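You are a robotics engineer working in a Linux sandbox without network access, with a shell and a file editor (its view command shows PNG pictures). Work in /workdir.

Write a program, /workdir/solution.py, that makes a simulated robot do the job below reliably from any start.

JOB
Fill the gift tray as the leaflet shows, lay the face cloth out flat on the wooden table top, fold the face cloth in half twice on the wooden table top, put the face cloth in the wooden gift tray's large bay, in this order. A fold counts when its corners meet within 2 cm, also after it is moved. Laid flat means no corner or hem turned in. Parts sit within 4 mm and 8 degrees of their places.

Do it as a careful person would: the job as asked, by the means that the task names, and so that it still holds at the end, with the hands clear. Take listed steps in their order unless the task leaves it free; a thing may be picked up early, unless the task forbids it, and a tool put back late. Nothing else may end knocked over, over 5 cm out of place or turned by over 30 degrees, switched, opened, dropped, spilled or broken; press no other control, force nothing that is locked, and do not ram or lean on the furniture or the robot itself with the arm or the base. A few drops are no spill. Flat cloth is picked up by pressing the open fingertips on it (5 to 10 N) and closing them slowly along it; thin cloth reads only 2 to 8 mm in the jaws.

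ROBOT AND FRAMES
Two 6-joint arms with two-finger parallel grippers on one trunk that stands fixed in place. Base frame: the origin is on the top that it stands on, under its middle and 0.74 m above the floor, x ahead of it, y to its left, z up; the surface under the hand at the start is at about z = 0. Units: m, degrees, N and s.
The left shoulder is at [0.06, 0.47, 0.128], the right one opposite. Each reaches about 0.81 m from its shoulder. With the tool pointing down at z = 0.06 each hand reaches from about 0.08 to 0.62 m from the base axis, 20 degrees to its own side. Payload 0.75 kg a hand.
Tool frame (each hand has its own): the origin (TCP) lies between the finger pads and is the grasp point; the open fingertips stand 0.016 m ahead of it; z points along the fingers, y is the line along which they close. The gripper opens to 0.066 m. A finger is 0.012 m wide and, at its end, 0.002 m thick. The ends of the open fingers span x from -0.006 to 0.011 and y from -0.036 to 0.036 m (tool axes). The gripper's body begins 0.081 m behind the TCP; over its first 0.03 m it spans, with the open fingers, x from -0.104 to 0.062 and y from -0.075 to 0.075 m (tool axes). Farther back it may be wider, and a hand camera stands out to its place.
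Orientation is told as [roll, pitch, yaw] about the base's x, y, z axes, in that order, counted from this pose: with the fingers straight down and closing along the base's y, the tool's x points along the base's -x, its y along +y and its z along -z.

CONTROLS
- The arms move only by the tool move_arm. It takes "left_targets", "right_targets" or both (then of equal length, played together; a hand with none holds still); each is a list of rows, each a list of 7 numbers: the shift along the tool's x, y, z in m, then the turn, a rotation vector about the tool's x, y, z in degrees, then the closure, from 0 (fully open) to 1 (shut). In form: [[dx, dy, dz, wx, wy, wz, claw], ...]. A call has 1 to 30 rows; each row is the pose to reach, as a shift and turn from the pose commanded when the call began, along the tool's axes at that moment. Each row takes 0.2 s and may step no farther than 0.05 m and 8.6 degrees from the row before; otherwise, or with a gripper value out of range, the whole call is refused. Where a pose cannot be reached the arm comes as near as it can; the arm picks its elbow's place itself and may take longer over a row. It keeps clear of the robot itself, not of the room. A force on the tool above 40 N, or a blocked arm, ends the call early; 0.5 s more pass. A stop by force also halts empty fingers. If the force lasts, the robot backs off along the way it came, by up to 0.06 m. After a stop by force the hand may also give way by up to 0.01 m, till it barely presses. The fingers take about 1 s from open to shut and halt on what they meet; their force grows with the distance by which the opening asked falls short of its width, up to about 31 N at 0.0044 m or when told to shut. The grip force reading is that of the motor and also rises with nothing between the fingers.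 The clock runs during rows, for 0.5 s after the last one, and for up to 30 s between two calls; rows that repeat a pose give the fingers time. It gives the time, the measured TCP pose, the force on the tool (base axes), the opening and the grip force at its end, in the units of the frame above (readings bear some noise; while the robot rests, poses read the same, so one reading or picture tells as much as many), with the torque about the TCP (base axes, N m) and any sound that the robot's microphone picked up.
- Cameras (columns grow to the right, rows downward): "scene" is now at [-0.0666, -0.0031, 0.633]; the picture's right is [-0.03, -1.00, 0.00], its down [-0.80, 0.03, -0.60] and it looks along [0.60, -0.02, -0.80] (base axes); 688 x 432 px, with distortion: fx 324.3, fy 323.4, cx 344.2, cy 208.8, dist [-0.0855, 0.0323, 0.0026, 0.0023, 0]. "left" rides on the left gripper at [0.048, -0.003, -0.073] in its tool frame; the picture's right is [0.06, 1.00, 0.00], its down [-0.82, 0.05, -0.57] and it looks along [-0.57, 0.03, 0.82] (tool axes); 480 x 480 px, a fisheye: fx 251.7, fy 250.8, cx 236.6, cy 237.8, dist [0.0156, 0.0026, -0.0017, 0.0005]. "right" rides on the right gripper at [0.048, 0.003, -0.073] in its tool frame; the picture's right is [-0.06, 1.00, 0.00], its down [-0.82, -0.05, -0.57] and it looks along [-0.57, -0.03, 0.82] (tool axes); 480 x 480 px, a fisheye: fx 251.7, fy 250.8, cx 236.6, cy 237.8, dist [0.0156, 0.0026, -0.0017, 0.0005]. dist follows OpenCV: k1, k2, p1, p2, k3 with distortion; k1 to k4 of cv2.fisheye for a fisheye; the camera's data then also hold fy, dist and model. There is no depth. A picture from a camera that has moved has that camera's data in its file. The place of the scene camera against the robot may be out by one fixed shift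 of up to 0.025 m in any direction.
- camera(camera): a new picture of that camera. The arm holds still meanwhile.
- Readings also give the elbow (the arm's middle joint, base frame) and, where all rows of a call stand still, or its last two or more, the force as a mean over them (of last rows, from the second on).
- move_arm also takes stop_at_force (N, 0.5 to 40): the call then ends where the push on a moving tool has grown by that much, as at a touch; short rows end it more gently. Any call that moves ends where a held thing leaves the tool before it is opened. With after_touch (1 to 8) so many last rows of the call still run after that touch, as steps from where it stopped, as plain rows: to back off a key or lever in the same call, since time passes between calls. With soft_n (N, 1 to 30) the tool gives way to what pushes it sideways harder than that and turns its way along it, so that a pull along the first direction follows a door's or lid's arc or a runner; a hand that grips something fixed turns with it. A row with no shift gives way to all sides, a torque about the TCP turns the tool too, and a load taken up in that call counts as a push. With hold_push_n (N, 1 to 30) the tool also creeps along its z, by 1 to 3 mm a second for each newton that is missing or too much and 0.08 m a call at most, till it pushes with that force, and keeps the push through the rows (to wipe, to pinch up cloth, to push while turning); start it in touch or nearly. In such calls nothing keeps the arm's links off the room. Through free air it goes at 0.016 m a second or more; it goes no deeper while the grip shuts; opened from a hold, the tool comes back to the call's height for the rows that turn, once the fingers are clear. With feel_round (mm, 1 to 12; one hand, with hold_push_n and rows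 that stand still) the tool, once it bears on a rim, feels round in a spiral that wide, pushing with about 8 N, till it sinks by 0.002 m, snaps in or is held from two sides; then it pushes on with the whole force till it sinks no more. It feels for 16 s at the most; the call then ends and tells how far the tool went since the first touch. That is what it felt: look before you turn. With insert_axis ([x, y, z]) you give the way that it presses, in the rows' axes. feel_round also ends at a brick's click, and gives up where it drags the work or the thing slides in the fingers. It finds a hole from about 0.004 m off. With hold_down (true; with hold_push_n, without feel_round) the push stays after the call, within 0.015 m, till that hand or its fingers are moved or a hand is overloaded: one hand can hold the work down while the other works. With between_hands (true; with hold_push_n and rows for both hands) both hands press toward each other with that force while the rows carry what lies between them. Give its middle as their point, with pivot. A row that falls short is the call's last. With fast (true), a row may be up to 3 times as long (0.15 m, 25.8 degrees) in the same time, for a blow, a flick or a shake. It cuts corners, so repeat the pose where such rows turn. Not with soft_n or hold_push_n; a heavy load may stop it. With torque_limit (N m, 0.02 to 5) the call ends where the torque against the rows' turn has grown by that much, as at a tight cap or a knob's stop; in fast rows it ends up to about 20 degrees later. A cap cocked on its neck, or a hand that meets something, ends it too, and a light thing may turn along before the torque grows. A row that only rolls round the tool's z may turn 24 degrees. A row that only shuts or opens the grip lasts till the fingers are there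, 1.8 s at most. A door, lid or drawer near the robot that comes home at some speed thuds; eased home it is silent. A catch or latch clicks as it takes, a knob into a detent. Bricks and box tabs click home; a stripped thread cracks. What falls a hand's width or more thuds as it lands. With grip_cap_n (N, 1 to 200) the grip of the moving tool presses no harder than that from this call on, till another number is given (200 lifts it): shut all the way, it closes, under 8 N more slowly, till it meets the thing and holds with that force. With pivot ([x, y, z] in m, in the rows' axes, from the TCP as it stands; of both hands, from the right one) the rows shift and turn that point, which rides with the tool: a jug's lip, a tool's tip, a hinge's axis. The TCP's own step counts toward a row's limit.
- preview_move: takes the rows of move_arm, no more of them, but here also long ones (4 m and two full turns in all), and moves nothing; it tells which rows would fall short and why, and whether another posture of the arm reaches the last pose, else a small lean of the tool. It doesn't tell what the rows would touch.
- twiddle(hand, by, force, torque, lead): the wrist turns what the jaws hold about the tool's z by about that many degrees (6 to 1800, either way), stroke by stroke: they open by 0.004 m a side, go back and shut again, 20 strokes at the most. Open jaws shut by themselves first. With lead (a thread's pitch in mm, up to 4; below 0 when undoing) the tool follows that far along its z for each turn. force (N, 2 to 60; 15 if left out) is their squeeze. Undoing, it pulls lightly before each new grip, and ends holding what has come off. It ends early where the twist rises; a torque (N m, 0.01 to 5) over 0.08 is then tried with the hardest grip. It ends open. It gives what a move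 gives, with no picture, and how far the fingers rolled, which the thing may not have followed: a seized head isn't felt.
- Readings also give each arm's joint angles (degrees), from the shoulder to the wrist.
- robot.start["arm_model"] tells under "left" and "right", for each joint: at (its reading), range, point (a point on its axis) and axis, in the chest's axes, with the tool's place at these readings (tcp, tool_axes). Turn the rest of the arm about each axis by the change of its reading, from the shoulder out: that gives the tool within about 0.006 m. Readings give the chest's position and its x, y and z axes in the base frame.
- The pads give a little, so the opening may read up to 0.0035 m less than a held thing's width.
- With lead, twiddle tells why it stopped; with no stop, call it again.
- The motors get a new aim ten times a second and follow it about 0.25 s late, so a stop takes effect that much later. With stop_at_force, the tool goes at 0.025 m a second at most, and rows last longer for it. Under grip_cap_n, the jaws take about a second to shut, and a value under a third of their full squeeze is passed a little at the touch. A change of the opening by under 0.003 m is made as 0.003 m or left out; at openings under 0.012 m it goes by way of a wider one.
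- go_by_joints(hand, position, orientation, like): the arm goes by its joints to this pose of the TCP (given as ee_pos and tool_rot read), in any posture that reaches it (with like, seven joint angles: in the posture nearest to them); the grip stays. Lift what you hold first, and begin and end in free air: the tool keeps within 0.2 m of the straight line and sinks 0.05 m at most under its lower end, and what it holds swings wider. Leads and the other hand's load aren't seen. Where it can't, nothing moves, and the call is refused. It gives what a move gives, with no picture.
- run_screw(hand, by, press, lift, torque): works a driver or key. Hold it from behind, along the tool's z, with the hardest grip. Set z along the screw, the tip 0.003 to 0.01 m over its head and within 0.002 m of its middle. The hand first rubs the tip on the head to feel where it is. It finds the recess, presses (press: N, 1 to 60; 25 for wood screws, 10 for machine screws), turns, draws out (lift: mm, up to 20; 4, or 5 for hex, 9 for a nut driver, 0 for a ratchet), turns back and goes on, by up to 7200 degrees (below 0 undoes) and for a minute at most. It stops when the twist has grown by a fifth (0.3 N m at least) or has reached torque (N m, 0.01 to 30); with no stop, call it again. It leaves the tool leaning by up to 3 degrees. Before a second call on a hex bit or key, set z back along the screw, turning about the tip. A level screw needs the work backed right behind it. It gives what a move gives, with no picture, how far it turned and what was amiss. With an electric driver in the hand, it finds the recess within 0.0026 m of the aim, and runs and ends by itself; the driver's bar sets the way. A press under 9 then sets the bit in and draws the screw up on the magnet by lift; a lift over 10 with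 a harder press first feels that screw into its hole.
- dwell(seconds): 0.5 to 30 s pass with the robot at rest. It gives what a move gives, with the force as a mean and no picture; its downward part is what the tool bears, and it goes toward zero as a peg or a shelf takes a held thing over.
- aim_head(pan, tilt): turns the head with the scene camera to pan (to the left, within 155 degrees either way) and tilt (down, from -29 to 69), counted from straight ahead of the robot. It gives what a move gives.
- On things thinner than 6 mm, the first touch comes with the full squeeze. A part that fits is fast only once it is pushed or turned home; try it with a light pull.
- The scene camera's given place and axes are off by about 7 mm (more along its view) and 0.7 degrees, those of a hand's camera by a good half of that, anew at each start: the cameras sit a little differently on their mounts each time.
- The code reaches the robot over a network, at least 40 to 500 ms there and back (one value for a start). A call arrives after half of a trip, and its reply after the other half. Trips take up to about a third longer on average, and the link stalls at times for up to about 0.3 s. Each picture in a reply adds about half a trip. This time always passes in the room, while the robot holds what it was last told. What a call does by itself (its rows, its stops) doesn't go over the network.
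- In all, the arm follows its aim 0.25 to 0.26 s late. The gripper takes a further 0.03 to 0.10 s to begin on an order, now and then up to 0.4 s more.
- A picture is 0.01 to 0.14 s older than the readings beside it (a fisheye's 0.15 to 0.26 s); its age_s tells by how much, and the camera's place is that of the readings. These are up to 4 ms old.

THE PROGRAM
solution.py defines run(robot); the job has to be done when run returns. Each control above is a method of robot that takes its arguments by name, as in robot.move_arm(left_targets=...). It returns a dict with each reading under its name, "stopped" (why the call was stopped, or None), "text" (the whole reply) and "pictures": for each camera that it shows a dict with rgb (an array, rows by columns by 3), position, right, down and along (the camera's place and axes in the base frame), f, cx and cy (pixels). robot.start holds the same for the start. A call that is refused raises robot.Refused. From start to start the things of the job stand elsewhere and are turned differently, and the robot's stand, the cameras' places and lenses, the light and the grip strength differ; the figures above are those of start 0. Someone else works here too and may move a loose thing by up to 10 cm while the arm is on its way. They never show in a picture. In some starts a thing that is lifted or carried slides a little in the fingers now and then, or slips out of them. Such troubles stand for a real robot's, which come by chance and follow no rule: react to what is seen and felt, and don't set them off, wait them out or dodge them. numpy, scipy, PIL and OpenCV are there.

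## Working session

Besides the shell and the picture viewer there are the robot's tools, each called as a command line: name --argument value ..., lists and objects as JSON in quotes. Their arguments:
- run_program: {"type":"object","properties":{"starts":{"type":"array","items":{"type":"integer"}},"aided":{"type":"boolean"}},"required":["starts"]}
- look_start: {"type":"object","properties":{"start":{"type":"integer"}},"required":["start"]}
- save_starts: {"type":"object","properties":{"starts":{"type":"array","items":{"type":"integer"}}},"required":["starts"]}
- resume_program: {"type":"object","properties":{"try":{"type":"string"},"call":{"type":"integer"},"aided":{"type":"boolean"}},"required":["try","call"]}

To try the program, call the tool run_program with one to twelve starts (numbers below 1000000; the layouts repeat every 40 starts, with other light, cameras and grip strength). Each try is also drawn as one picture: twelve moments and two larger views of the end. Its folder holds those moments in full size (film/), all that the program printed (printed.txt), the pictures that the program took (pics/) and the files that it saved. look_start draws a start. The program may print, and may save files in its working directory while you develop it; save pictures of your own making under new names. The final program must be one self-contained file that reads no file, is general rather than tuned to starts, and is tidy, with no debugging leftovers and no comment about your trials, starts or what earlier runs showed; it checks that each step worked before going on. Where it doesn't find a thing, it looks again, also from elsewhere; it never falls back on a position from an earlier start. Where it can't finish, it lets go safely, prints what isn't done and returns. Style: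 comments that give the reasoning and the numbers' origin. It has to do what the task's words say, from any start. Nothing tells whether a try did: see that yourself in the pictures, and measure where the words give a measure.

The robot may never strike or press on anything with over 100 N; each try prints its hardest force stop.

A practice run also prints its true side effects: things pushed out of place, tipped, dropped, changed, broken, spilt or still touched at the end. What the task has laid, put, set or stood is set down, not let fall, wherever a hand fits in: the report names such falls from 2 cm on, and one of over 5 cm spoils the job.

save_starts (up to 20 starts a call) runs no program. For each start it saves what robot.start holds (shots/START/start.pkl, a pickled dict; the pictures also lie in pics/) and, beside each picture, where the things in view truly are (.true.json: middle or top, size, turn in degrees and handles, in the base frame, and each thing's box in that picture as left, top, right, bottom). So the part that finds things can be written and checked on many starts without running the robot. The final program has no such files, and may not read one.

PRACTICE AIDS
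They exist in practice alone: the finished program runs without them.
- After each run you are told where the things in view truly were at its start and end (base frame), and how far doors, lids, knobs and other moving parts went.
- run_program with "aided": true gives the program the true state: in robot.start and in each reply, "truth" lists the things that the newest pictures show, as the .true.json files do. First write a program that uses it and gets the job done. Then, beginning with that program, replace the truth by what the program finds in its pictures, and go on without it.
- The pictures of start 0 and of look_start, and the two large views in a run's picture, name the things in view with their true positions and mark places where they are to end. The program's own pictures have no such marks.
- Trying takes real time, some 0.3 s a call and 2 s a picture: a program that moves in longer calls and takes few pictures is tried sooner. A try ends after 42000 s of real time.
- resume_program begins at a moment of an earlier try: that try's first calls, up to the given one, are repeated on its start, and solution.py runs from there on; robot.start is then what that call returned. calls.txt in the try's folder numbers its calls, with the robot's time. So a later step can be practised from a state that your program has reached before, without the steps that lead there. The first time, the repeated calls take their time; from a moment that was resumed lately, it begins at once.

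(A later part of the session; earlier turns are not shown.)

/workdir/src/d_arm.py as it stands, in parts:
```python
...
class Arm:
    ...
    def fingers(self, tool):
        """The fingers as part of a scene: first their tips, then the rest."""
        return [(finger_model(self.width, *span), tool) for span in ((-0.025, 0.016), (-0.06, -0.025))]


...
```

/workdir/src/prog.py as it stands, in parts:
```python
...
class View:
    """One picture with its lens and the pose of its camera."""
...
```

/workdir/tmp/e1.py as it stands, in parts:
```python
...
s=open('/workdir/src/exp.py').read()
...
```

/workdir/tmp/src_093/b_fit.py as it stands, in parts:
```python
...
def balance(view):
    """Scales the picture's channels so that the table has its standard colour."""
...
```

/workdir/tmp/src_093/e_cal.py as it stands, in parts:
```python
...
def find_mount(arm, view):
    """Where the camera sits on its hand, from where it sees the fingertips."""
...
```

run_program --starts '[160,161,162,163,164,165,166,167,168,169,170,171]'

```text
start 160: the program ran to its end; ended at 327 s after 253 calls; force stops 0; side effects: none; picture: runs/113_start160/film.png
truly, at the start (base frame, m): wooden gift tray middle [0.31, 0.455, 0.018], turned -90.0 degrees; slatted soap dish middle [0.486, 0.535, 0.024], turned -90.0 degrees; blossom bath soap middle [0.486, 0.445, 0.021], turned -90.0 degrees; hand balm tin middle [0.479, 0.377, 0.025], turned -112.0 degrees; face cloth middle [0.468, -0.38, 0.007], its own corners [[0.454, -0.43, 0.008], [0.617, -0.527, 0.024], [0.384, -0.352, 0.008], [0.354, -0.215, 0.003]], 63% lying open; wooden table top top [0.346, 0.12, 0.0], turned -90.0 degrees; wooden gift tray's large bay top [0.31, 0.502, 0.006], turned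 -90.0 degrees
truly, at the end (base frame, m): wooden gift tray middle [0.309, 0.455, 0.018], turned -90.0 degrees; slatted soap dish middle [0.345, 0.356, 0.022], turned -90.0 degrees; blossom bath soap middle [0.344, 0.356, 0.045], turned -90.0 degrees; hand balm tin middle [0.254, 0.355, 0.023], turned -116.0 degrees; face cloth middle [0.31, 0.505, 0.02], its own corners [[0.241, 0.443, 0.03], [0.226, 0.443, 0.021], [0.228, 0.445, 0.015], [0.235, 0.443, 0.009]], 26% lying open; wooden table top top [0.346, 0.12, 0.0], turned -90.0 degrees; wooden gift tray's large bay top [0.31, 0.502, 0.006], turned -90.0 degrees; microwave door middle [0.346, -0.804, 0.311], turned to 0.0 degrees (shut 0.0, open 100.0); gift board middle [0.486, 0.45, 0.004], turned -90.0 degrees; bath gift leaflet middle [0.636, 0.55, 0.133], turned -90.0 degrees; top left sink unit drawer middle [0.375, -0.891, 0.047], slid to 0.0 (shut 0.0, open 0.475)
truly, parts that move: microwave door turns from 0 (shut) to 100 (open) degrees: 0 at the start, 0 to 0 on the way, 0 at the end; top left sink unit drawer slides from 0 (shut) to 475 (open) mm: 0 at the start, 0 to 0 on the way, 0 at the end
The gift tray is filled, with the folded face cloth in its large bay.

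start 161: the program ran to its end; ended at 426 s after 267 calls; force stops 0; side effects: none; picture: runs/113_start161/film.png
truly, at the start (base frame, m): wooden gift tray middle [0.316, 0.44, 0.018], turned -90.0 degrees; slatted soap dish middle [0.486, 0.535, 0.024], turned -90.0 degrees; blossom bath soap middle [0.5, 0.456, 0.021], turned 0.0 degrees; hand balm tin middle [0.52, 0.246, 0.017], turned -67.0 degrees; face cloth middle [0.419, -0.371, 0.007], its own corners [[0.399, -0.419, 0.008], [0.55, -0.534, 0.024], [0.338, -0.333, 0.008], [0.325, -0.194, 0.003]], 62% lying open; wooden table top top [0.346, 0.12, 0.0], turned -90.0 degrees; wooden gift tray's large bay top [0.316, 0.487, 0.006], turned -90.0 degrees; gift board middle [0.486, 0.45, 0.004], turned -90.0 degrees; bath gift leaflet middle [0.636, 0.55, 0.133], turned -90.0 degrees
truly, at the end (base frame, m): wooden gift tray middle [0.314, 0.44, 0.018], turned -90.0 degrees; slatted soap dish middle [0.349, 0.34, 0.022], turned -90.0 degrees; blossom bath soap middle [0.349, 0.342, 0.045], turned 91.0 degrees; hand balm tin middle [0.257, 0.34, 0.023], turned -66.0 degrees; face cloth middle [0.316, 0.485, 0.019], its own corners [[0.242, 0.43, 0.03], [0.232, 0.427, 0.022], [0.229, 0.423, 0.017], [0.242, 0.423, 0.009]], 27% lying open; wooden table top top [0.346, 0.12, 0.0], turned -90.0 degrees; wooden gift tray's large bay top [0.315, 0.487, 0.006], turned -90.0 degrees; microwave door middle [0.346, -0.804, 0.311], turned to 0.0 degrees (shut 0.0, open 100.0); gift board middle [0.486, 0.45, 0.004], turned -90.0 degrees; bath gift leaflet middle [0.636, 0.55, 0.133], turned -90.0 degrees; top left sink unit drawer middle [0.375, -0.891, 0.047], slid to 0.0 (shut 0.0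, open 0.475)
truly, parts that move: microwave door turns from 0 (shut) to 100 (open) degrees: 0 at the start, 0 to 0 on the way, 0 at the end; top left sink unit drawer slides from 0 (shut) to 475 (open) mm: 0 at the start, 0 to 0 on the way, 0 at the end
The gift tray is filled, with the folded face cloth in its large bay.

start 162: the program ran to its end; ended at 161 s after 128 calls; force stops 0; side effects: none; picture: runs/113_start162/film.png
truly, at the start (base frame, m): wooden gift tray middle [0.316, 0.34, 0.018], turned -90.0 degrees; slatted soap dish middle [0.486, 0.435, 0.024], turned -90.0 degrees; blossom bath soap middle [0.486, 0.345, 0.021], turned -90.0 degrees; hand balm tin middle [0.365, 0.549, 0.017], turned -16.0 degrees; face cloth middle [0.472, -0.449, 0.007], its own corners [[0.483, -0.5, 0.008], [0.672, -0.513, 0.024], [0.385, -0.462, 0.008], [0.296, -0.353, 0.003]], 62% lying open; wooden table top top [0.346, 0.02, 0.0], turned -90.0 degrees; wooden gift tray's large bay top [0.316, 0.387, 0.006], turned -90.0 degrees; gift board middle [0.486, 0.35, 0.004], turned -90.0 degrees; bath gift leaflet middle [0.636, 0.45, 0.133], turned -90.0 degrees
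truly, at the end (base frame, m): wooden gift tray middle [0.316, 0.34, 0.018], turned -90.0 degrees; slatted soap dish middle [0.486, 0.435, 0.024], turned -90.0 degrees; blossom bath soap middle [0.486, 0.345, 0.021], turned -90.0 degrees; hand balm tin middle [0.365, 0.549, 0.017], turned -16.0 degrees; face cloth middle [0.472, -0.449, 0.007], its own corners [[0.483, -0.5, 0.008], [0.672, -0.513, 0.024], [0.385, -0.462, 0.008], [0.296, -0.353, 0.003]], 62% lying open; wooden table top top [0.346, 0.02, 0.0], turned -90.0 degrees; wooden gift tray's large bay top [0.316, 0.387, 0.006], turned -90.0 degrees; bath gift leaflet middle [0.636, 0.45, 0.133], turned -90.0 degrees; gift board middle [0.486, 0.35, 0.004], turned -90.0 degrees; microwave door middle [0.346, -0.904, 0.311], turned to 0.0 degrees (shut 0.0, open 100.0)
truly, parts that move: microwave door turns from 0 (shut) to 100 (open) degrees: 0 at the start, 0 to 0 on the way, 0 at the end
Not done: fill the gift tray; spread the face cloth, fold it twice and put it in the large bay.  Reason: the gift tray was not found.

start 163: the program ran to its end; ended at 384 s after 244 calls; force stops 0; side effects: none; picture: runs/113_start163/film.png
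truly, at the start (base frame, m): wooden gift tray middle [0.316, 0.44, 0.018], turned -90.0 degrees; slatted soap dish middle [0.485, 0.568, 0.024], turned -19.0 degrees; blossom bath soap middle [0.486, 0.445, 0.021], turned -90.0 degrees; hand balm tin middle [0.486, 0.36, 0.025], turned -90.0 degrees; face cloth middle [0.404, -0.328, 0.007], its own corners [[0.391, -0.378, 0.008], [0.556, -0.472, 0.024], [0.319, -0.301, 0.008], [0.287, -0.164, 0.003]], 62% lying open; wooden table top top [0.346, 0.12, 0.0], turned -90.0 degrees; wooden gift tray's large bay top [0.316, 0.487, 0.006], turned -90.0 degrees; gift board middle [0.486, 0.45, 0.004], turned -90.0 degrees; bath gift leaflet middle [0.642, 0.558, 0.133], turned -89.0 degrees
truly, at the end (base frame, m): wooden gift tray middle [0.316, 0.44, 0.018], turned -90.0 degrees; slatted soap dish middle [0.351, 0.341, 0.022], turned -90.0 degrees; blossom bath soap middle [0.352, 0.339, 0.045], turned -90.0 degrees; hand balm tin middle [0.26, 0.339, 0.023], turned -88.0 degrees; face cloth middle [0.321, 0.49, 0.019], its own corners [[0.257, 0.428, 0.031], [0.236, 0.441, 0.021], [0.237, 0.426, 0.02], [0.24, 0.423, 0.009]], 28% lying open; wooden table top top [0.346, 0.12, 0.0], turned -90.0 degrees; wooden gift tray's large bay top [0.316, 0.487, 0.006], turned -90.0 degrees; microwave door middle [0.346, -0.804, 0.311], turned to 0.0 degrees (shut 0.0, open 100.0); gift board middle [0.486, 0.45, 0.004], turned -90.0 degrees; microwave turntable middle [0.511, -0.812, 0.219], turned to 0.0 degrees (shut 0.0, open 90.0); bath gift leaflet middle [0.642, 0.558, 0.133], turned -89.0 degrees
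truly, parts that move: microwave door turns from 0 (shut) to 100 (open) degrees: 0 at the start, 0 to 0 on the way, 0 at the end; top left sink unit drawer slides from 0 (shut) to 475 (open) mm: 0 at the start, 0 to 0 on the way, 0 at the end; microwave turntable turns from 0 (shut) to 90 (open) degrees: 0 at the start, 0 to 0 on the way, 0 at the end
The gift tray is filled, with the folded face cloth in its large bay.

start 164: the program ran to its end; ended at 396 s after 251 calls; force stops 0; side effects: none; picture: runs/113_start164/film.png
truly, at the start (base frame, m): wooden gift tray middle [0.316, 0.44, 0.018], turned -90.0 degrees; slatted soap dish middle [0.486, 0.535, 0.024], turned -90.0 degrees; blossom bath soap middle [0.486, 0.445, 0.021], turned -90.0 degrees; hand balm tin middle [0.513, 0.206, 0.017], turned 143.0 degrees; face cloth middle [0.466, -0.383, 0.007], its own corners [[0.457, -0.434, 0.008], [0.628, -0.515, 0.024], [0.38, -0.362, 0.008], [0.337, -0.228, 0.003]], 62% lying open; wooden table top top [0.346, 0.12, 0.0], turned -90.0 degrees; wooden gift tray's large bay top [0.316, 0.487, 0.006], turned -90.0 degrees; gift board middle [0.486, 0.45, 0.004], turned -90.0 degrees; bath gift leaflet middle [0.643, 0.548, 0.133], turned -89.0 degrees
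truly, at the end (base frame, m): wooden gift tray middle [0.316, 0.44, 0.018], turned -90.0 degrees; slatted soap dish middle [0.352, 0.34, 0.022], turned -90.0 degrees; blossom bath soap middle [0.351, 0.34, 0.045], turned -90.0 degrees; hand balm tin middle [0.26, 0.34, 0.023], turned 141.0 degrees; face cloth middle [0.315, 0.492, 0.019], its own corners [[0.241, 0.43, 0.033], [0.23, 0.437, 0.021], [0.229, 0.436, 0.015], [0.239, 0.433, 0.009]], 27% lying open; wooden table top top [0.346, 0.12, 0.0], turned -90.0 degrees; wooden gift tray's large bay top [0.316, 0.487, 0.006], turned -90.0 degrees; microwave door middle [0.346, -0.804, 0.311], turned to 0.0 degrees (shut 0.0, open 100.0); gift board middle [0.486, 0.45, 0.004], turned -90.0 degrees; bath gift leaflet middle [0.643, 0.548, 0.133], turned -89.0 degrees; top left sink unit drawer middle [0.375, -0.891, 0.047], slid to 0.0 (shut 0.0, open 0.475)
truly, parts that move: microwave door turns from 0 (shut) to 100 (open) degrees: 0 at the start, 0 to 0 on the way, 0 at the end; top left sink unit drawer slides from 0 (shut) to 475 (open) mm: 0 at the start, 0 to 0 on the way, 0 at the end
The gift tray is filled, with the folded face cloth in its large bay.

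start 165: the program ran to its end; ended at 314 s after 247 calls; force stops 0; side effects: none; picture: runs/113_start165/film.png
truly, at the start (base frame, m): wooden gift tray middle [0.316, 0.44, 0.018], turned -90.0 degrees; slatted soap dish middle [0.486, 0.535, 0.024], turned -90.0 degrees; blossom bath soap middle [0.486, 0.445, 0.021], turned -90.0 degrees; hand balm tin middle [0.468, 0.321, 0.025], turned -104.0 degrees; face cloth middle [0.432, -0.371, 0.007], its own corners [[0.433, -0.423, 0.008], [0.616, -0.472, 0.024], [0.344, -0.367, 0.008], [0.277, -0.244, 0.003]], 62% lying open; wooden table top top [0.346, 0.12, 0.0], turned -90.0 degrees; wooden gift tray's large bay top [0.316, 0.487, 0.006], turned -90.0 degrees; gift board middle [0.486, 0.45, 0.004], turned -90.0 degrees
truly, at the end (base frame, m): wooden gift tray middle [0.316, 0.44, 0.018], turned -90.0 degrees; slatted soap dish middle [0.352, 0.341, 0.022], turned -90.0 degrees; blossom bath soap middle [0.352, 0.341, 0.045], turned -90.0 degrees; hand balm tin middle [0.26, 0.341, 0.023], turned -90.0 degrees; face cloth middle [0.318, 0.495, 0.019], its own corners [[0.249, 0.429, 0.03], [0.238, 0.429, 0.024], [0.238, 0.433, 0.016], [0.248, 0.43, 0.009]], 26% lying open; wooden table top top [0.346, 0.12, 0.0], turned -90.0 degrees; wooden gift tray's large bay top [0.316, 0.487, 0.006], turned -90.0 degrees; microwave door middle [0.346, -0.804, 0.311], turned to 0.0 degrees (shut 0.0, open 100.0); gift board middle [0.486, 0.45, 0.004], turned -90.0 degrees; bath gift leaflet middle [0.648, 0.547, 0.133], turned -89.0 degrees; top left sink unit drawer middle [0.375, -0.891, 0.047], slid to 0.0 (shut 0.0, open 0.475)
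truly, parts that move: microwave door turns from 0 (shut) to 100 (open) degrees: 0 at the start, 0 to 0 on the way, 0 at the end; top left sink unit drawer slides from 0 (shut) to 475 (open) mm: 0 at the start, 0 to 0 on the way, 0 at the end
The gift tray is filled, with the folded face cloth in its large bay.

start 166: the program ran to its end; ended at 319 s after 259 calls; force stops 0; side effects: none; picture: runs/113_start166/film.png
truly, at the start (base frame, m): wooden gift tray middle [0.316, 0.44, 0.018], turned -90.0 degrees; slatted soap dish middle [0.474, 0.566, 0.02], turned -170.0 degrees; blossom bath soap middle [0.486, 0.445, 0.021], turned -90.0 degrees; hand balm tin middle [0.499, 0.38, 0.025], turned 95.0 degrees; face cloth middle [0.404, -0.35, 0.007], its own corners [[0.391, -0.401, 0.008], [0.554, -0.497, 0.024], [0.32, -0.323, 0.008], [0.289, -0.185, 0.003]], 61% lying open; wooden table top top [0.346, 0.12, 0.0], turned -90.0 degrees; wooden gift tray's large bay top [0.316, 0.487, 0.006], turned -90.0 degrees; microwave door middle [0.346, -0.804, 0.311], turned to 0.0 degrees (shut 0.0, open 100.0); gift board middle [0.486, 0.45, 0.004], turned -90.0 degrees; top left sink unit drawer middle [0.375, -0.891, 0.047], slid to 0.0 (shut 0.0, open 0.475)
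truly, at the end (base frame, m): wooden gift tray middle [0.314, 0.441, 0.018], turned -90.0 degrees; slatted soap dish middle [0.349, 0.341, 0.022], turned -90.0 degrees; blossom bath soap middle [0.348, 0.341, 0.045], turned -90.0 degrees; hand balm tin middle [0.258, 0.342, 0.023], turned 100.0 degrees; face cloth middle [0.318, 0.497, 0.019], its own corners [[0.254, 0.421, 0.031], [0.237, 0.428, 0.02], [0.236, 0.434, 0.015], [0.247, 0.439, 0.009]], 27% lying open; wooden table top top [0.346, 0.12, 0.0], turned -90.0 degrees; wooden gift tray's large bay top [0.315, 0.488, 0.006], turned -90.0 degrees; microwave door middle [0.346, -0.804, 0.311], turned to 0.0 degrees (shut 0.0, open 100.0); gift board middle [0.486, 0.45, 0.004], turned -90.0 degrees; microwave turntable middle [0.511, -0.812, 0.219], turned to 0.0 degrees (shut 0.0, open 90.0); bath gift leaflet middle [0.636, 0.55, 0.133], turned -90.0 degrees; top left sink unit drawer middle [0.375, -0.891, 0.047], slid to 0.0 (shut 0.0, open 0.475)
truly, parts that move: microwave door turns from 0 (shut) to 100 (open) degrees: 0 at the start, 0 to 0 on the way, 0 at the end; top left sink unit drawer slides from 0 (shut) to 475 (open) mm: 0 at the start, 0 to 0 on the way, 0 at the end; microwave turntable turns from 0 (shut) to 90 (open) degrees: 0 at the start, 0 to 0 on the way, 0 at the end
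The gift tray is filled, with the folded face cloth in its large bay.

start 167: the program ran to its end; ended at 354 s after 256 calls; force stops 0; side effects: none; picture: runs/113_start167/film.png
truly, at the start (base frame, m): wooden gift tray middle [0.313, 0.457, 0.018], turned -90.0 degrees; slatted soap dish middle [0.486, 0.535, 0.024], turned -90.0 degrees; blossom bath soap middle [0.486, 0.445, 0.021], turned -90.0 degrees; hand balm tin middle [0.485, 0.304, 0.022], turned 140.0 degrees; face cloth middle [0.493, -0.362, 0.007], its own corners [[0.492, -0.414, 0.008], [0.672, -0.471, 0.024], [0.405, -0.354, 0.008], [0.345, -0.227, 0.003]], 62% lying open; wooden table top top [0.346, 0.12, 0.0], turned -90.0 degrees; wooden gift tray's large bay top [0.313, 0.504, 0.006], turned -90.0 degrees; gift board middle [0.486, 0.45, 0.004], turned -90.0 degrees; bath gift leaflet middle [0.64, 0.553, 0.133], turned -91.0 degrees
truly, at the end (base frame, m): wooden gift tray middle [0.313, 0.458, 0.018], turned -91.0 degrees; slatted soap dish middle [0.347, 0.357, 0.022], turned -91.0 degrees; blossom bath soap middle [0.348, 0.357, 0.045], turned -91.0 degrees; hand balm tin middle [0.255, 0.358, 0.023], turned -151.0 degrees; face cloth middle [0.323, 0.502, 0.019], its own corners [[0.261, 0.429, 0.031], [0.25, 0.429, 0.023], [0.247, 0.434, 0.016], [0.255, 0.433, 0.009]], 26% lying open; wooden table top top [0.346, 0.12, 0.0], turned -90.0 degrees; wooden gift tray's large bay top [0.313, 0.505, 0.006], turned -91.0 degrees; microwave door middle [0.346, -0.804, 0.311], turned to 0.0 degrees (shut 0.0, open 100.0); gift board middle [0.486, 0.45, 0.004], turned -90.0 degrees; bath gift leaflet middle [0.64, 0.553, 0.133], turned -91.0 degrees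; top left sink unit drawer middle [0.375, -0.891, 0.047], slid to 0.0 (shut 0.0, open 0.475)
truly, parts that move: microwave door turns from 0 (shut) to 100 (open) degrees: 0 at the start, 0 to 0 on the way, 0 at the end; top left sink unit drawer slides from 0 (shut) to 475 (open) mm: 0 at the start, 0 to 0 on the way, 0 at the end
The gift tray is filled, with the folded face cloth in its large bay.

start 168: the program ran to its end; ended at 381 s after 268 calls; force stops 0; side effects: none; picture: runs/113_start168/film.png
truly, at the start (base frame, m): wooden gift tray middle [0.316, 0.39, 0.018], turned -90.0 degrees; slatted soap dish middle [0.486, 0.485, 0.024], turned -90.0 degrees; blossom bath soap middle [0.486, 0.395, 0.021], turned -90.0 degrees; hand balm tin middle [0.469, 0.248, 0.021], turned 28.0 degrees; face cloth middle [0.39, -0.416, 0.007], its own corners [[0.381, -0.468, 0.008], [0.551, -0.55, 0.024], [0.304, -0.395, 0.008], [0.262, -0.261, 0.003]], 62% lying open; wooden table top top [0.346, 0.07, 0.0], turned -90.0 degrees; wooden gift tray's large bay top [0.316, 0.437, 0.006], turned -90.0 degrees; gift board middle [0.486, 0.4, 0.004], turned -90.0 degrees
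truly, at the end (base frame, m): wooden gift tray middle [0.316, 0.39, 0.018], turned -90.0 degrees; slatted soap dish middle [0.352, 0.289, 0.022], turned -90.0 degrees; blossom bath soap middle [0.351, 0.29, 0.045], turned -90.0 degrees; hand balm tin middle [0.259, 0.29, 0.023], turned 38.0 degrees; face cloth middle [0.316, 0.439, 0.019], its own corners [[0.245, 0.376, 0.032], [0.232, 0.382, 0.021], [0.231, 0.378, 0.016], [0.241, 0.375, 0.009]], 27% lying open; wooden table top top [0.346, 0.07, 0.0], turned -90.0 degrees; wooden gift tray's large bay top [0.316, 0.437, 0.006], turned -90.0 degrees; microwave door middle [0.346, -0.854, 0.311], turned to 0.0 degrees (shut 0.0, open 100.0); gift board middle [0.486, 0.4, 0.004], turned -90.0 degrees; bath gift leaflet middle [0.636, 0.5, 0.133], turned -90.0 degrees
truly, parts that move: microwave door turns from 0 (shut) to 100 (open) degrees: 0 at the start, 0 to 0 on the way, 0 at the end
The gift tray is filled, with the folded face cloth in its large bay.

start 169: the program ran to its end; ended at 336 s after 266 calls; force stops 0; side effects: none; picture: runs/113_start169/film.png
truly, at the start (base frame, m): wooden gift tray middle [0.316, 0.44, 0.018], turned -90.0 degrees; slatted soap dish middle [0.486, 0.535, 0.024], turned -90.0 degrees; blossom bath soap middle [0.486, 0.445, 0.021], turned -90.0 degrees; hand balm tin middle [0.465, 0.379, 0.025], turned 169.0 degrees; face cloth middle [0.375, -0.344, 0.007], its own corners [[0.348, -0.389, 0.008], [0.478, -0.527, 0.024], [0.301, -0.294, 0.008], [0.31, -0.154, 0.003]], 62% lying open; wooden table top top [0.346, 0.12, 0.0], turned -90.0 degrees; wooden gift tray's large bay top [0.316, 0.487, 0.006], turned -90.0 degrees; gift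 board middle [0.486, 0.45, 0.004], turned -90.0 degrees; bath gift leaflet middle [0.636, 0.55, 0.133], turned -90.0 degrees
truly, at the end (base frame, m): wooden gift tray middle [0.316, 0.44, 0.018], turned -90.0 degrees; slatted soap dish middle [0.352, 0.34, 0.022], turned -90.0 degrees; blossom bath soap middle [0.352, 0.34, 0.045], turned -90.0 degrees; hand balm tin middle [0.259, 0.34, 0.023], turned 170.0 degrees; face cloth middle [0.315, 0.494, 0.019], its own corners [[0.246, 0.427, 0.033], [0.231, 0.433, 0.024], [0.231, 0.435, 0.016], [0.239, 0.433, 0.01]], 27% lying open; wooden table top top [0.346, 0.12, 0.0], turned -90.0 degrees; wooden gift tray's large bay top [0.316, 0.487, 0.006], turned -90.0 degrees; microwave door middle [0.346, -0.804, 0.311], turned to 0.0 degrees (shut 0.0, open 100.0); gift board middle [0.486, 0.45, 0.004], turned -90.0 degrees; bath gift leaflet middle [0.636, 0.55, 0.133], turned -90.0 degrees; top left sink unit drawer middle [0.375, -0.891, 0.047], slid to 0.0 (shut 0.0, open 0.475)
truly, parts that move: microwave door turns from 0 (shut) to 100 (open) degrees: 0 at the start, 0 to 0 on the way, 0 at the end; microwave turntable turns from 0 (shut) to 90 (open) degrees: 0 at the start, 0 to 0 on the way, 0 at the end; top left sink unit drawer slides from 0 (shut) to 475 (open) mm: 0 at the start, 0 to 0 on the way, 0 at the end
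Trying again, since the face cloth was not held
The gift tray is filled, with the folded face cloth in its large bay.

start 170: the program ran to its end; ended at 412 s after 263 calls; force stops 0; side effects: none; picture: runs/113_start170/film.png
truly, at the start (base frame, m): wooden gift tray middle [0.316, 0.44, 0.018], turned -90.0 degrees; slatted soap dish middle [0.486, 0.535, 0.024], turned -90.0 degrees; blossom bath soap middle [0.486, 0.445, 0.021], turned -90.0 degrees; hand balm tin middle [0.461, 0.324, 0.025], turned 180.0 degrees; face cloth middle [0.413, -0.368, 0.007], its own corners [[0.394, -0.416, 0.008], [0.544, -0.531, 0.024], [0.332, -0.331, 0.008], [0.318, -0.191, 0.003]], 62% lying open; wooden table top top [0.346, 0.12, 0.0], turned -90.0 degrees; wooden gift tray's large bay top [0.316, 0.487, 0.006], turned -90.0 degrees; gift board middle [0.486, 0.45, 0.004], turned -90.0 degrees; bath gift leaflet middle [0.636, 0.55, 0.133], turned -90.0 degrees
truly, at the end (base frame, m): wooden gift tray middle [0.316, 0.44, 0.018], turned -90.0 degrees; slatted soap dish middle [0.353, 0.34, 0.022], turned -90.0 degrees; blossom bath soap middle [0.352, 0.341, 0.045], turned -90.0 degrees; hand balm tin middle [0.26, 0.341, 0.023], turned -178.0 degrees; face cloth middle [0.317, 0.489, 0.019], its own corners [[0.246, 0.424, 0.033], [0.235, 0.428, 0.025], [0.234, 0.431, 0.017], [0.244, 0.422, 0.009]], 27% lying open; wooden table top top [0.346, 0.12, 0.0], turned -90.0 degrees; wooden gift tray's large bay top [0.316, 0.487, 0.006], turned -90.0 degrees; microwave door middle [0.346, -0.804, 0.311], turned to 0.0 degrees (shut 0.0, open 100.0); gift board middle [0.486, 0.45, 0.004], turned -90.0 degrees; bath gift leaflet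 middle [0.636, 0.55, 0.133], turned -90.0 degrees; top left sink unit drawer middle [0.375, -0.891, 0.047], slid to 0.0 (shut 0.0, open 0.475)
truly, parts that move: microwave door turns from 0 (shut) to 100 (open) degrees: 0 at the start, 0 to 0 on the way, 0 at the end; top left sink unit drawer slides from 0 (shut) to 475 (open) mm: 0 at the start, 0 to 0 on the way, 0 at the end
The gift tray is filled, with the folded face cloth in its large bay.

start 171: the program ran to its end; ended at 393 s after 305 calls; force stops 0; side effects: none; picture: runs/113_start171/film.png
truly, at the start (base frame, m): wooden gift tray middle [0.309, 0.423, 0.018], turned -88.0 degrees; slatted soap dish middle [0.486, 0.535, 0.024], turned -90.0 degrees; blossom bath soap middle [0.486, 0.445, 0.021], turned -90.0 degrees; hand balm tin middle [0.432, 0.208, 0.017], turned -79.0 degrees; face cloth middle [0.463, -0.336, 0.007], its own corners [[0.469, -0.388, 0.008], [0.656, -0.419, 0.024], [0.374, -0.341, 0.008], [0.297, -0.224, 0.003]], 62% lying open; wooden table top top [0.346, 0.12, 0.0], turned -90.0 degrees; wooden gift tray's large bay top [0.307, 0.47, 0.006], turned -88.0 degrees; gift board middle [0.486, 0.45, 0.004], turned -90.0 degrees; bath gift leaflet middle [0.636, 0.55, 0.133], turned -90.0 degrees
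truly, at the end (base frame, m): wooden gift tray middle [0.308, 0.423, 0.018], turned -88.0 degrees; slatted soap dish middle [0.346, 0.323, 0.022], turned -88.0 degrees; blossom bath soap middle [0.346, 0.324, 0.045], turned -88.0 degrees; hand balm tin middle [0.255, 0.322, 0.023], turned -63.0 degrees; face cloth middle [0.308, 0.467, 0.019], its own corners [[0.245, 0.394, 0.03], [0.233, 0.397, 0.022], [0.23, 0.397, 0.016], [0.24, 0.396, 0.009]], 27% lying open; wooden table top top [0.346, 0.12, 0.0], turned -90.0 degrees; wooden gift tray's large bay top [0.306, 0.47, 0.006], turned -88.0 degrees; microwave door middle [0.346, -0.804, 0.311], turned to 0.0 degrees (shut 0.0, open 100.0); gift board middle [0.486, 0.45, 0.004], turned -90.0 degrees; bath gift leaflet middle [0.636, 0.55, 0.133], turned -90.0 degrees; top left sink unit drawer middle [0.375, -0.891, 0.047], slid to 0.0 (shut 0.0, open 0.475)
truly, parts that move: microwave door turns from 0 (shut) to 100 (open) degrees: 0 at the start, 0 to 0 on the way, 0 at the end; top left sink unit drawer slides from 0 (shut) to 475 (open) mm: 0 at the start, 0 to 0 on the way, 0 at the end
The gift tray is filled, with the folded face cloth in its large bay.
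```

```bash
cd /workdir; cat src/e_cal.py; ls runs/113_start162/pics | head -40; cat tmp/rp.py tmp/pp.py
```

```text
from d_arm import *
# ----------------------------------------------------------------------------
# Calibration.  Fingers and cameras lie millimetres and degrees from where they
# are read, but the pockets leave little more than 1 mm a side.  The tray, whose
# shape is known, serves as the target for all three cameras.
# ----------------------------------------------------------------------------
HEAD = dict(pan=8, tilt=55)     # shows the tray and the whole free table at once
REST = {'left': pose((0.31, 0.60, 0.24), down(0)), 'right': pose((0.33, -0.52, 0.26), down(0))}


def park(body, *arms):
    """Takes the hands up and aside, out of the head camera's way."""
    goals = {}
    for arm in [arm for arm in arms if arm.aim is not REST[arm.side]]:
        up = arm.aim.copy()
        up[2, 3] = max(up[2, 3], 0.14)
        goals[arm] = [(up if arm.reaches(up) else None, None), (REST[arm.side], None)]
    if goals:
        body.move(goals)
    for arm in goals:
        body.rejoin(arm, REST[arm.side])


def find_tray(view, rest=()):
    """The tray's pose by the view's camera pose; that may be well off, so the tray may come out tilted."""
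    T, share = search(view, TRAY, (0.004, 0.03), range(0, 360, 10), list(rest), tilt=4, rise=0.015)
    return T if share > 0.4 else None


def levelled(T):
    return flat_pose(T[:2, 3], 0, yaw_of(T))


def find_mount(arm, view):
    """Where the camera sits on its hand, from where it sees the fingertips."""
    def mount(x):
        return pose(x) @ arm.told_mount

    x, [(share, _)] = fit([view], lambda x: [(view.tool @ mount(x), view.fingers)], [0.005] * 3, (30, 20, 12, 6, 3, 2))
    log('mount', arm.side, mm(x), '%.2f' % share); keep(view, view.fingers, 'mount')  #dbg
    if share > 0.6:
        arm.mount = mount(x)
    view.T = view.tool @ arm.mount
    return share > 0.6


def solve_errors(body, tray, head, shots):
    """Fits the tray's pose, the head camera's and the arms' errors to the head's view and the hands' shots.

    Gives the tray's pose, or None if the pictures don't agree, as when it was moved between them.
    """
    mounts = {arm: arm.mount for arm in body.arms}
    views = [head] + [view for _, view in shots]
    # Tray: shift, turn.  Head: shift, turn.  Each arm: joint zeros, a shift, the camera's turn
    # about the fingertips and its remaining shift.
    spread = np.r_[0.03, 0.03, 2, [0.015] * 3, [0.7] * 3,
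                   np.tile([1, 0.5, 0.5, 2.5, 2, 2] + [0.003] * 3 + [0.4] * 3 + [0.0004] * 3, 2)]

    def arrange(x):
        placed = (TRAY, nudged(tray, np.r_[x[:2], 0, 0, 0, x[2]]))
        for arm, e in zip(body.arms, x[9:].reshape(2, -1)):
            arm.zero_errors, arm.shift = e[:6], e[6:9]
            arm.mount = nudged(pose(FINGERTIP), np.r_[e[12:], e[9:12]]) @ pose(-FINGERTIP) @ mounts[arm]
        tools = [arm.true(view.read) for arm, view in shots]
        return [(nudged(head.told, x[3:9]), [placed])] + [
            (tool @ arm.mount, [placed] + [(model, tool) for model, _ in view.fingers])
            for tool, (arm, view) in zip(tools, shots)]

    # First bring the pink insert to where each picture shows it (to 3 pixels), then fit the edges.
    seen = [view.project(apply(match(view, TRAY, [tray], [], 45)[0], TRAY.pivot)) for view in views]

    def coarse(z):
        gaps = [view.project(apply(scene[0][1], TRAY.pivot), camera) - pixel
                for view, (camera, scene), pixel in zip(views, arrange(z * spread), seen)]
        return np.r_[np.ravel(gaps) / 3, z]

    start = least_squares(coarse, np.zeros(len(spread)), loss='soft_l1', max_nfev=15).x * spread
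    x, met = fit(views, arrange, spread, (10, 6, 4, 2, 2), start)
    for i, (view, (_, scene)) in enumerate(zip(views, arrange(x))): keep(view, scene, 'cal%d' % i)  #dbg
    agreed = min(share for share, _ in met) > 0.45
    body.scene_pose, [(_, tray)] = arrange(x * agreed)[0]
    for arm in body.arms:
        arm.aim = arm.pose
        log('cal', arm.side, arm.zero_errors.round(1), mm(arm.shift), mmdeg(offset(arm.mount, arm.told_mount)))  #dbg
    log('met', ' '.join('%.2f/%d' % m for m in met), 'tray', mm(tray[:2, 3]), '%.1f' % yaw_of(tray), 'head', mmdeg(x[3:9]))  #dbg
    return tray if agreed else None


def calibrate(body):
    """Finds the true poses of hands and cameras.  Gives the tray's pose."""
    left, right = body.arms
    park(body, left, right)
    for pan in (HEAD['pan'], HEAD['pan'], 35, -25):
        body.robot.aim_head(pan=pan, tilt=HEAD['tilt'])
        body.scene_pose = None
        tray = find_tray(body.look())
        if tray is None:
            continue
        tray = levelled(tray)
        x, y = apply(tray, TRAY.pivot / 2)[:2]
        # Views from several sides tell the joints' errors apart; the last ones are from where the cloth is folded.
        stations = {left: [((x - 0.02, y, 0.20), down(0)), ((x, y + 0.06, 0.17), down(-70)),
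                           ((x - 0.03, y - 0.03, 0.15), down(0, 15)), ((x, y - 0.12, 0.17), down(60)),
                           ((0.26, 0.10, 0.16), down(70))],
                    right: [((0.36, -0.08, 0.24), down(95, 15, 95)), ((0.27, 0.04, 0.19), down(85, 10, 85)),
                            ((0.18, -0.04, 0.25), down(70, 10, 70))]}
        shots, mounted = [], set()
        for arm in body.arms:
            for T in [pose(p, R) for p, R in stations[arm] if arm.reaches(pose(p, R))]:
                body.go(arm, T, opening=FULL_OPENING)
                shots.append((arm, body.look(arm)))
                if arm not in mounted and find_mount(*shots[-1]):
                    mounted.add(arm)
            park(body, arm)
        body.robot.aim_head(**HEAD)
        tray = solve_errors(body, tray, body.look(), shots) if len(mounted) == 2 else None
        if tray is not None:
            return tray
    raise Trouble('the gift tray was not found')
000_left.json
000_left.png
000_right.json
000_right.png
000_scene.json
000_scene.png
006_scene.json
006_scene.png
009_left.json
009_left.png
013_left.json
013_left.png
016_left.json
016_left.png
020_left.json
020_left.png
024_left.json
024_left.png
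030_right.json
030_right.png
034_right.json
034_right.png
037_right.json
037_right.png
043_scene.json
043_scene.png
046_left.json
046_left.png
050_left.json
050_left.png
053_left.json
053_left.png
057_left.json
057_left.png
061_left.json
061_left.png
067_right.json
067_right.png
070_right.json
070_right.png
import sys,os; sys.path.insert(0,'/workdir/src'); sys.path.insert(0,'/workdir'); sys.dont_write_bytecode=True
import prog, solution
r=sys.argv[1]; d='/workdir/tmp/rp_'+r; os.makedirs(d,exist_ok=True); os.chdir(d)
try: solution.run(prog.Replay(r+'/'))
except Exception as e: print('ended',repr(e)[:100])
if os.path.exists('rec.pkl'): os.remove('rec.pkl')
import sys,glob,cv2,numpy as np,os
sys.path.insert(0,'/workdir/src')
from prog import *
# pp.py cols H run:call[,call] ... : raw pictures by call number
cols,H=int(sys.argv[1]),int(sys.argv[2]); ims=[]
for spec in sys.argv[3:]:
    run,calls=spec.split(':'); R=records(run+'/../'+run if False else run) if False else None
    f=open('/workdir/runs/%s/rec.pkl'%run,'rb'); R=[]
    while True:
        try: R.append(pickle.load(f))
        except EOFError: break
    for c in calls.split(','):
        c=int(c); c=min((i for i in range(1,len(R)) if R[i][0]=='camera'),key=lambda i:abs(i-c))
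        (name,p),=[(n,p) for n,p in R[c][2]['pictures'].items() if n==R[c][1]['camera']]
        im=np.asarray(p['rgb'],np.uint8)[:,:,::-1].copy(); v=View(p)
        if name=='scene':
            m=cv2.morphologyEx(balance(v).mask(is_purple),cv2.MORPH_OPEN,np.ones((3,3))); ys,xs=np.nonzero(m); x,y=int(np.median(xs)),int(np.median(ys)); r=110
            im=cv2.copyMakeBorder(im,r,r,r,r,0)[y:y+2*r,x:x+2*r]
        else: im=cv2.rotate(im,cv2.ROTATE_180)[::-1,::-1].copy()
        im=cv2.resize(im,(H,H),interpolation=cv2.INTER_CUBIC); cv2.putText(im,'%s %d %s'%(run[-7:].split('t')[-1],c,name),(4,16),0,.55,(0,255,255),2); ims.append(im)
while len(ims)%cols: ims.append(np.zeros_like(ims[0]))
cv2.imwrite('/workdir/tmp/m.png',np.vstack([np.hstack(ims[i:i+cols]) for i in range(0,len(ims),cols)]))
```

View /workdir/runs/113_start162/film.png

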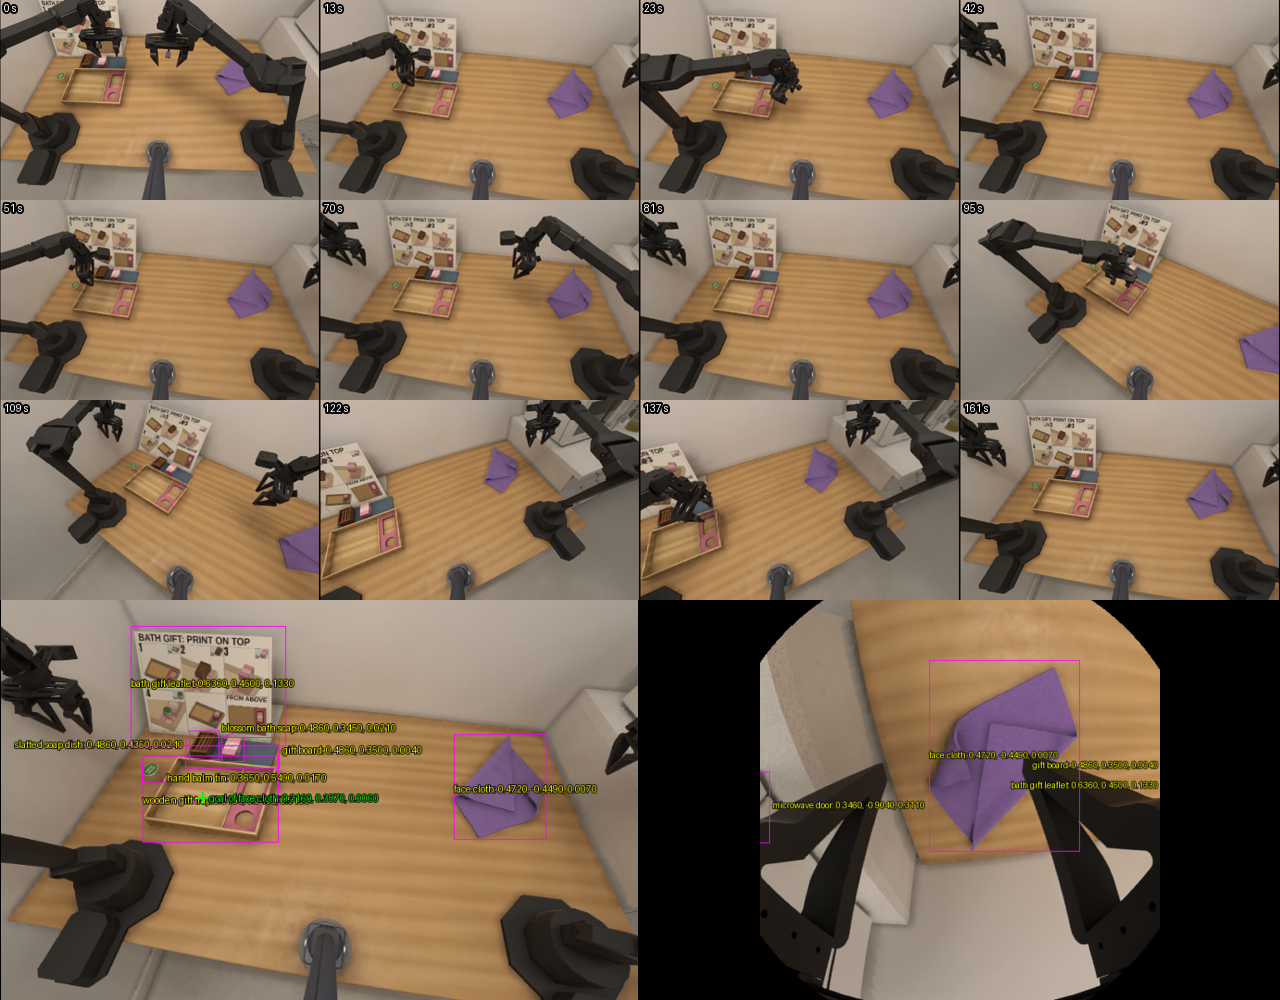

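```bash
cd /workdir && cat runs/113_start162/pics/009_left.json | tr -d ' \n' | cut -c1-600; echo; sed -n 102,172p src/a_geom.py; sed -n '/^def edge_points/,/^def fit_pose/p' src/b_fit.py | head -5; grep -n "^def \|^class " src/b_fit.py; grep -n "def finger_model" -B2 -A22 src/c_things.py
```

```text
{"position":[0.2393,0.3004,0.27],"right":[-0.0626,0.998,0.0087],"down":[0.8242,0.0467,0.5644],"along":[0.5628,0.0425,-0.8255],"f":251.7,"cx":236.6,"cy":237.8,"fy":250.8,"dist":[0.0156,0.0026,-0.0017,0.0005],"model":"fisheye","age_s":0.255}

# ----------------------------------------------------------------------------
# Pictures
# ----------------------------------------------------------------------------
def tints(rgb):
    """Redness and blueness (logs of the ratios to green, blind to shade) and the light."""
    rgb = rgb + 4
    return np.log(rgb[..., 0] / rgb[..., 1]), np.log(rgb[..., 2] / rgb[..., 1]), rgb.max(-1)


class View:
    """One picture with its lens and the pose of its camera."""

    def __init__(self, picture):
        self.rgb = np.asarray(picture['rgb'], np.float32)
        axes = np.column_stack([picture['right'], picture['down'], picture['along']])
        self.told = pose(picture['position'], Rotation.from_matrix(axes).as_matrix())
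        self.T = self.told.copy()
        self.focal = vec(picture['f'], picture.get('fy', picture['f']))
        self.centre = vec(picture['cx'], picture['cy'])
        self.K = np.array([[self.focal[0], 0, self.centre[0]],
                           [0, self.focal[1], self.centre[1]], [0, 0, 1]])
        self.fisheye = 'fish' in str(picture.get('model'))
        self.dist = vec(*picture.get('dist', [0] * 5))
        self.fingers = []       # those of the hand that carries the camera, as part of a scene

    def project(self, points, T=None):
        """Pixels of base-frame points (far outside the picture if behind the lens)."""
        T = self.T if T is None else T
        c = (points - T[:3, 3]) @ T[:3, :3]
        xy, z = c[..., :2], c[..., 2:]
        if self.fisheye:
            r = np.maximum(np.linalg.norm(xy, axis=-1, keepdims=True), 1e-9)
            a = np.minimum(np.arctan2(r, z), 1.5)
            m = xy / r * a * np.polyval([*self.dist[3::-1], 1], a * a)
        else:
            k1, k2, p1, p2, k3 = self.dist
            xy = np.clip(xy / np.maximum(z, 1e-6), -1.6, 1.6)
            x, y = xy[..., :1], xy[..., 1:]
            r2 = x * x + y * y
            m = xy * np.polyval([k3, k2, k1, 1], r2) + np.concatenate(
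                [2 * p1 * x * y + p2 * (r2 + 2 * x * x), p1 * (r2 + 2 * y * y) + 2 * p2 * x * y], -1)
        return m * self.focal + self.centre

    def rays(self, pixels):
        """Unit directions of pixels in the base frame."""
        pixels = np.asarray(pixels, float).reshape(-1, 1, 2)
        undistort = cv2.fisheye.undistortPoints if self.fisheye else cv2.undistortPoints
        m = undistort(pixels, self.K, self.dist)[:, 0] if len(pixels) else pixels[:, 0]
        return unit(np.column_stack([m, np.ones(len(m))])) @ self.T[:3, :3].T

    def on_level(self, pixels, z):
        """Where the pixels' rays meet the level plane at height z."""
        d, c = self.rays(pixels), self.T[:3, 3]
        return c + d * ((z - c[2]) / np.minimum(d[:, 2:], -1e-3))

    def shows(self, pixels, margin=4):
        h, w = self.rgb.shape[:2]
        u, v = pixels[..., 0], pixels[..., 1]
        inside = (u > margin) & (v > margin) & (u < w - 1 - margin) & (v < h - 1 - margin)
        if self.fisheye:        # the lens's image circle ends 1.07 rad off its axis
            inside &= np.linalg.norm((pixels - self.centre) / self.focal, axis=-1) < 1.05
        return inside

    def sample(self, pixels, image=None):
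        image = self.rgb if image is None else image
        pixels = pixels.astype(np.float32)
        return cv2.remap(image, pixels[..., 0], pixels[..., 1], cv2.INTER_LINEAR,
                         borderMode=cv2.BORDER_REPLICATE)

    def mask(self, test):
        return test(*tints(cv2.GaussianBlur(self.rgb, (0, 0), 0.8))).astype(np.uint8)
13:class Solid:
55:def rectangle(x0, x1, y0, y1):
59:def centred(size_x, size_y, x=0.0, y=0.0):
63:def circle(radius, x=0.0, y=0.0):
67:class Model:
84:def balance(view):
98:def render(view, scene, pixels):
112:def looks(rgb):
117:def visible_edges(view, scene):
145:def find_edges(view, scene, reach):
178:def fit(views, arrange, spread, reaches, start=0.0):
210:def fit_pose(view, model, T, rest, shift, tilt, spin, reaches=(8, 5, 3, 2)):
225:def match(view, model, poses, rest, reach):
254:def blobs(view, mask, z, smallest, largest):
266:class Skin:
78-
79-
80:def finger_model(width, z0, z1):
81-    """Both fingers between two depths in the tool frame.  They are wedges that meet at the tips."""
82-    def section(z, side):
83-        back = (0.016 - z) / 0.041
84-        ys = side * (width / 2 + vec(0.004 * back, 0.0017 + 0.0173 * back))
85-        return rectangle(-0.0019 - 0.0146 * back, 0.008 + 0.0083 * back, ys.min(), ys.max())
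86-
87-    return Model([Solid(section(z0, side), z0, z1, BLACK, top=section(z1, side)) for side in (1, -1)], 0.002)
88-
89-
90-def search(view, model, areas, yaws, rest, z=0.0, tilt=0.3, rise=0.001, where=lambda xy: True):
91-    """Tries the model on each patch of its colour.  Gives the best pose and its share of edges met."""
92-    best = (None, 0.0, 0)
93-    patches = blobs(view, view.mask(model.own), z + model.pivot[2], *areas)
94-    for middle in list(filter(where, [vec(*cv2.minAreaRect(outline)[0]) for outline in patches]))[:6]:
95-        poses = [flat_pose(middle, z + model.pivot[2], yaw) @ pose(-model.pivot) for yaw in yaws]
96-        size = model.radius * view.focal[0] / np.linalg.norm(at(middle, z) - view.T[:3, 3])
97-        for T in match(view, model, poses, rest, 0.6 * size)[:2]:
98-            result = fit_pose(view, model, T, rest, (0.01, 0.01, rise), tilt, 8,
99-                              [r for r in (16, 10, 6) if r < size / 4] + [4, 3, 2])
100-            if result[1] * min(result[2], 40) > best[1] * min(best[2], 40):
101-                best = result
102-    return best[:2]
```

```bash
cd /workdir && sed -n 84,97p src/b_fit.py; sed -n 145,209p src/b_fit.py; cat > tmp/mnt.py <<'E'
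import sys,glob,json,pickle; sys.path.insert(0,'/workdir/src')
from e_cal import *
import e_cal
e_cal.log=lambda *a: print(*a); e_cal.keep=lambda *a: None
def pic(f):
    p=json.load(open(f[:-4]+'.json')); p['rgb']=cv2.imread(f)[:,:,::-1]; return p
S=pickle.load(open('/workdir/shots/0/start.pkl','rb'))
def mview(f,side):
    arm=Arm(side,S); arm.width=.0659; v=View(pic(f)); v.read=v.told@np.linalg.inv(arm.told_mount); v.tool=v.read; v.T=v.told; v.fingers=arm.fingers(v.tool); return arm,balance(v)
if __name__=='__main__':
  for side in ('left','right'):
    for f in sorted(glob.glob('/workdir/runs/%s/pics/*_%s.png'%(sys.argv[1],side)))[1:6]:
        find_mount(*mview(f,side))
E
python3 tmp/mnt.py 113_start162; python3 -c "
import cv2,numpy as np
cv2.imwrite('tmp/m.png',np.hstack([cv2.imread('runs/113_start162/pics/%s.png'%n) for n in ('009_left','030_right')]))"
```

```text
def balance(view):
    """Scales the picture's channels so that the table has its standard colour."""
    h, w = view.rgb.shape[:2]
    pixels = np.mgrid[8:w:8, 8:h:8].reshape(2, -1).T
    pixels = pixels[view.shows(pixels)]
    spots = view.on_level(pixels, 0.0)
    colours = view.rgb[pixels[:, 1], pixels[:, 0]] + 1
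    red, blue = np.log(colours[:, 0] / colours[:, 1]), np.log(colours[:, 2] / colours[:, 1])
    wood = (spots[:, 0] < 0.8) & (red > 0.1) & (red < 0.4) & (blue < -0.22) & (colours[:, 1] > 60)
    if wood.sum() > 40:
        view.rgb = view.rgb * (WOOD / np.median(colours[wood], 0)).astype(np.float32)
    return view


def find_edges(view, scene, reach):
    """Looks up to `reach` pixels across each visible edge point for the step that it should make.

    Gives the model's points, their normals, the pixels found (nan for none) and weights.
    """
    points, pixels, normal, first, second = visible_edges(view, scene)
    if not len(points):
        return points, normal, pixels, np.zeros(0)
    ks = np.arange(-reach - 2.5, reach + 2.6, 0.5)
    line = pixels[:, None] + ks[:, None] * normal[:, None]
    along = normal[:, None, ::-1] * (1, -1)
    profile = np.mean([view.sample(line + k * along) for k in (-1.5, 0, 1.5)], 0)
    # Steps are peaks of the colour's change, its grey part turned down.
    change = profile[:, 6:-2] - profile[:, 2:-6]
    change = np.linalg.norm(change - 0.6 * change.mean(-1, keepdims=True), axis=-1)
    peak = (change[:, 1:-1] >= change[:, :-2]) & (change[:, 1:-1] > change[:, 2:])
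    ks, seen = ks[5:-5], looks(profile)
    before, after, first, second = seen[:, 1:-9], seen[:, 9:-1], first[:, None], second[:, None]
    # Of several steps the best is the one that goes the expected way between the expected colours.
    # Against an unknown background any step away from the thing's own colour will do.
    off_before = np.linalg.norm(before - first, axis=-1)
    known = np.sum((after - before) * (second - first), -1) / np.sum((second - first) ** 2, -1)
    unknown = (np.linalg.norm(after - first, axis=-1) - off_before) / 0.1
    off_after = np.linalg.norm(after - second, axis=-1)
    score = np.clip(np.where(np.isnan(known), unknown, known), 0, 1) * peak * np.exp(
        -((off_before + np.where(np.isnan(known), off_before, off_after)) / 0.3) ** 2 - 0.5 * (ks / (reach + 1)) ** 2)
    best, rows = score.argmax(1), np.arange(len(score))
    a, b, c = (change[rows, best + k] for k in range(3))
    found = pixels + (ks[best] + 0.25 * (a - c) / np.minimum(a - 2 * b + c, -1e-6))[:, None] * normal
    found[score[rows, best] < 0.15] = np.nan
    return points, normal, found, np.minimum(b / 25, 1) * np.sqrt(score[rows, best])


def fit(views, arrange, spread, reaches, start=0.0):
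    """Finds the parameters x for which arrange(x), a (camera pose, scene) for each view, matches the pictures.

    The edges of each scene's first entry are used, sought within each of `reaches` in turn.
    x is drawn toward zero with the standard deviations `spread`.  Gives x, and for each
    view the share and number of the visible edge points that are met within a pixel.
    """
    spread = np.asarray(spread, float)
    z = start / spread
    for reach in reaches:
        edges = []
        for view, (camera, scene) in zip(views, arrange(z * spread)):
            view.T = camera
            edges.append(find_edges(view, scene, reach))
        # Neighbouring points err alike, so no picture counts for more than 150 of them.
        weight = np.concatenate([w * np.sqrt(150 / max(len(w), 150)) for _, _, _, w in edges])

        def gaps(z):
            return [np.sum((view.project(apply(scene[0][1], points), camera) - found) * normal, 1)
                    for view, (camera, scene), (points, normal, found, _) in zip(views, arrange(z * spread), edges)]

        def residuals(z):       # Cauchy's loss: a wrong edge far off pulls little
            g, scale = np.nan_to_num(np.concatenate(gaps(z))), reach / 4
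            return np.r_[weight * np.sign(g) * scale * np.sqrt(np.log1p((g / scale) ** 2)), 0.5 * z]

        z = least_squares(residuals, z, method='lm', max_nfev=10 * (len(z) + 1)).x
    for view, (camera, _) in zip(views, arrange(z * spread)):
        view.T = camera
    met = [np.abs(np.nan_to_num(g, nan=9)) < 1 for g in gaps(z)]
    return z * spread, [(m.sum() / max(len(m), 1), int(m.sum())) for m in met]

Traceback (most recent call last):
  File "/workdir/tmp/mnt.py", line 13, in <module>
    find_mount(*mview(f,side))
    ~~~~~~~~~~^^^^^^^^^^^^^^^^
  File "/workdir/src/e_cal.py", line 40, in find_mount
    log('mount', arm.side, mm(x), '%.2f' % share); keep(view, view.fingers, 'mount')  #dbg
                           ^^
NameError: name 'mm' is not defined
```

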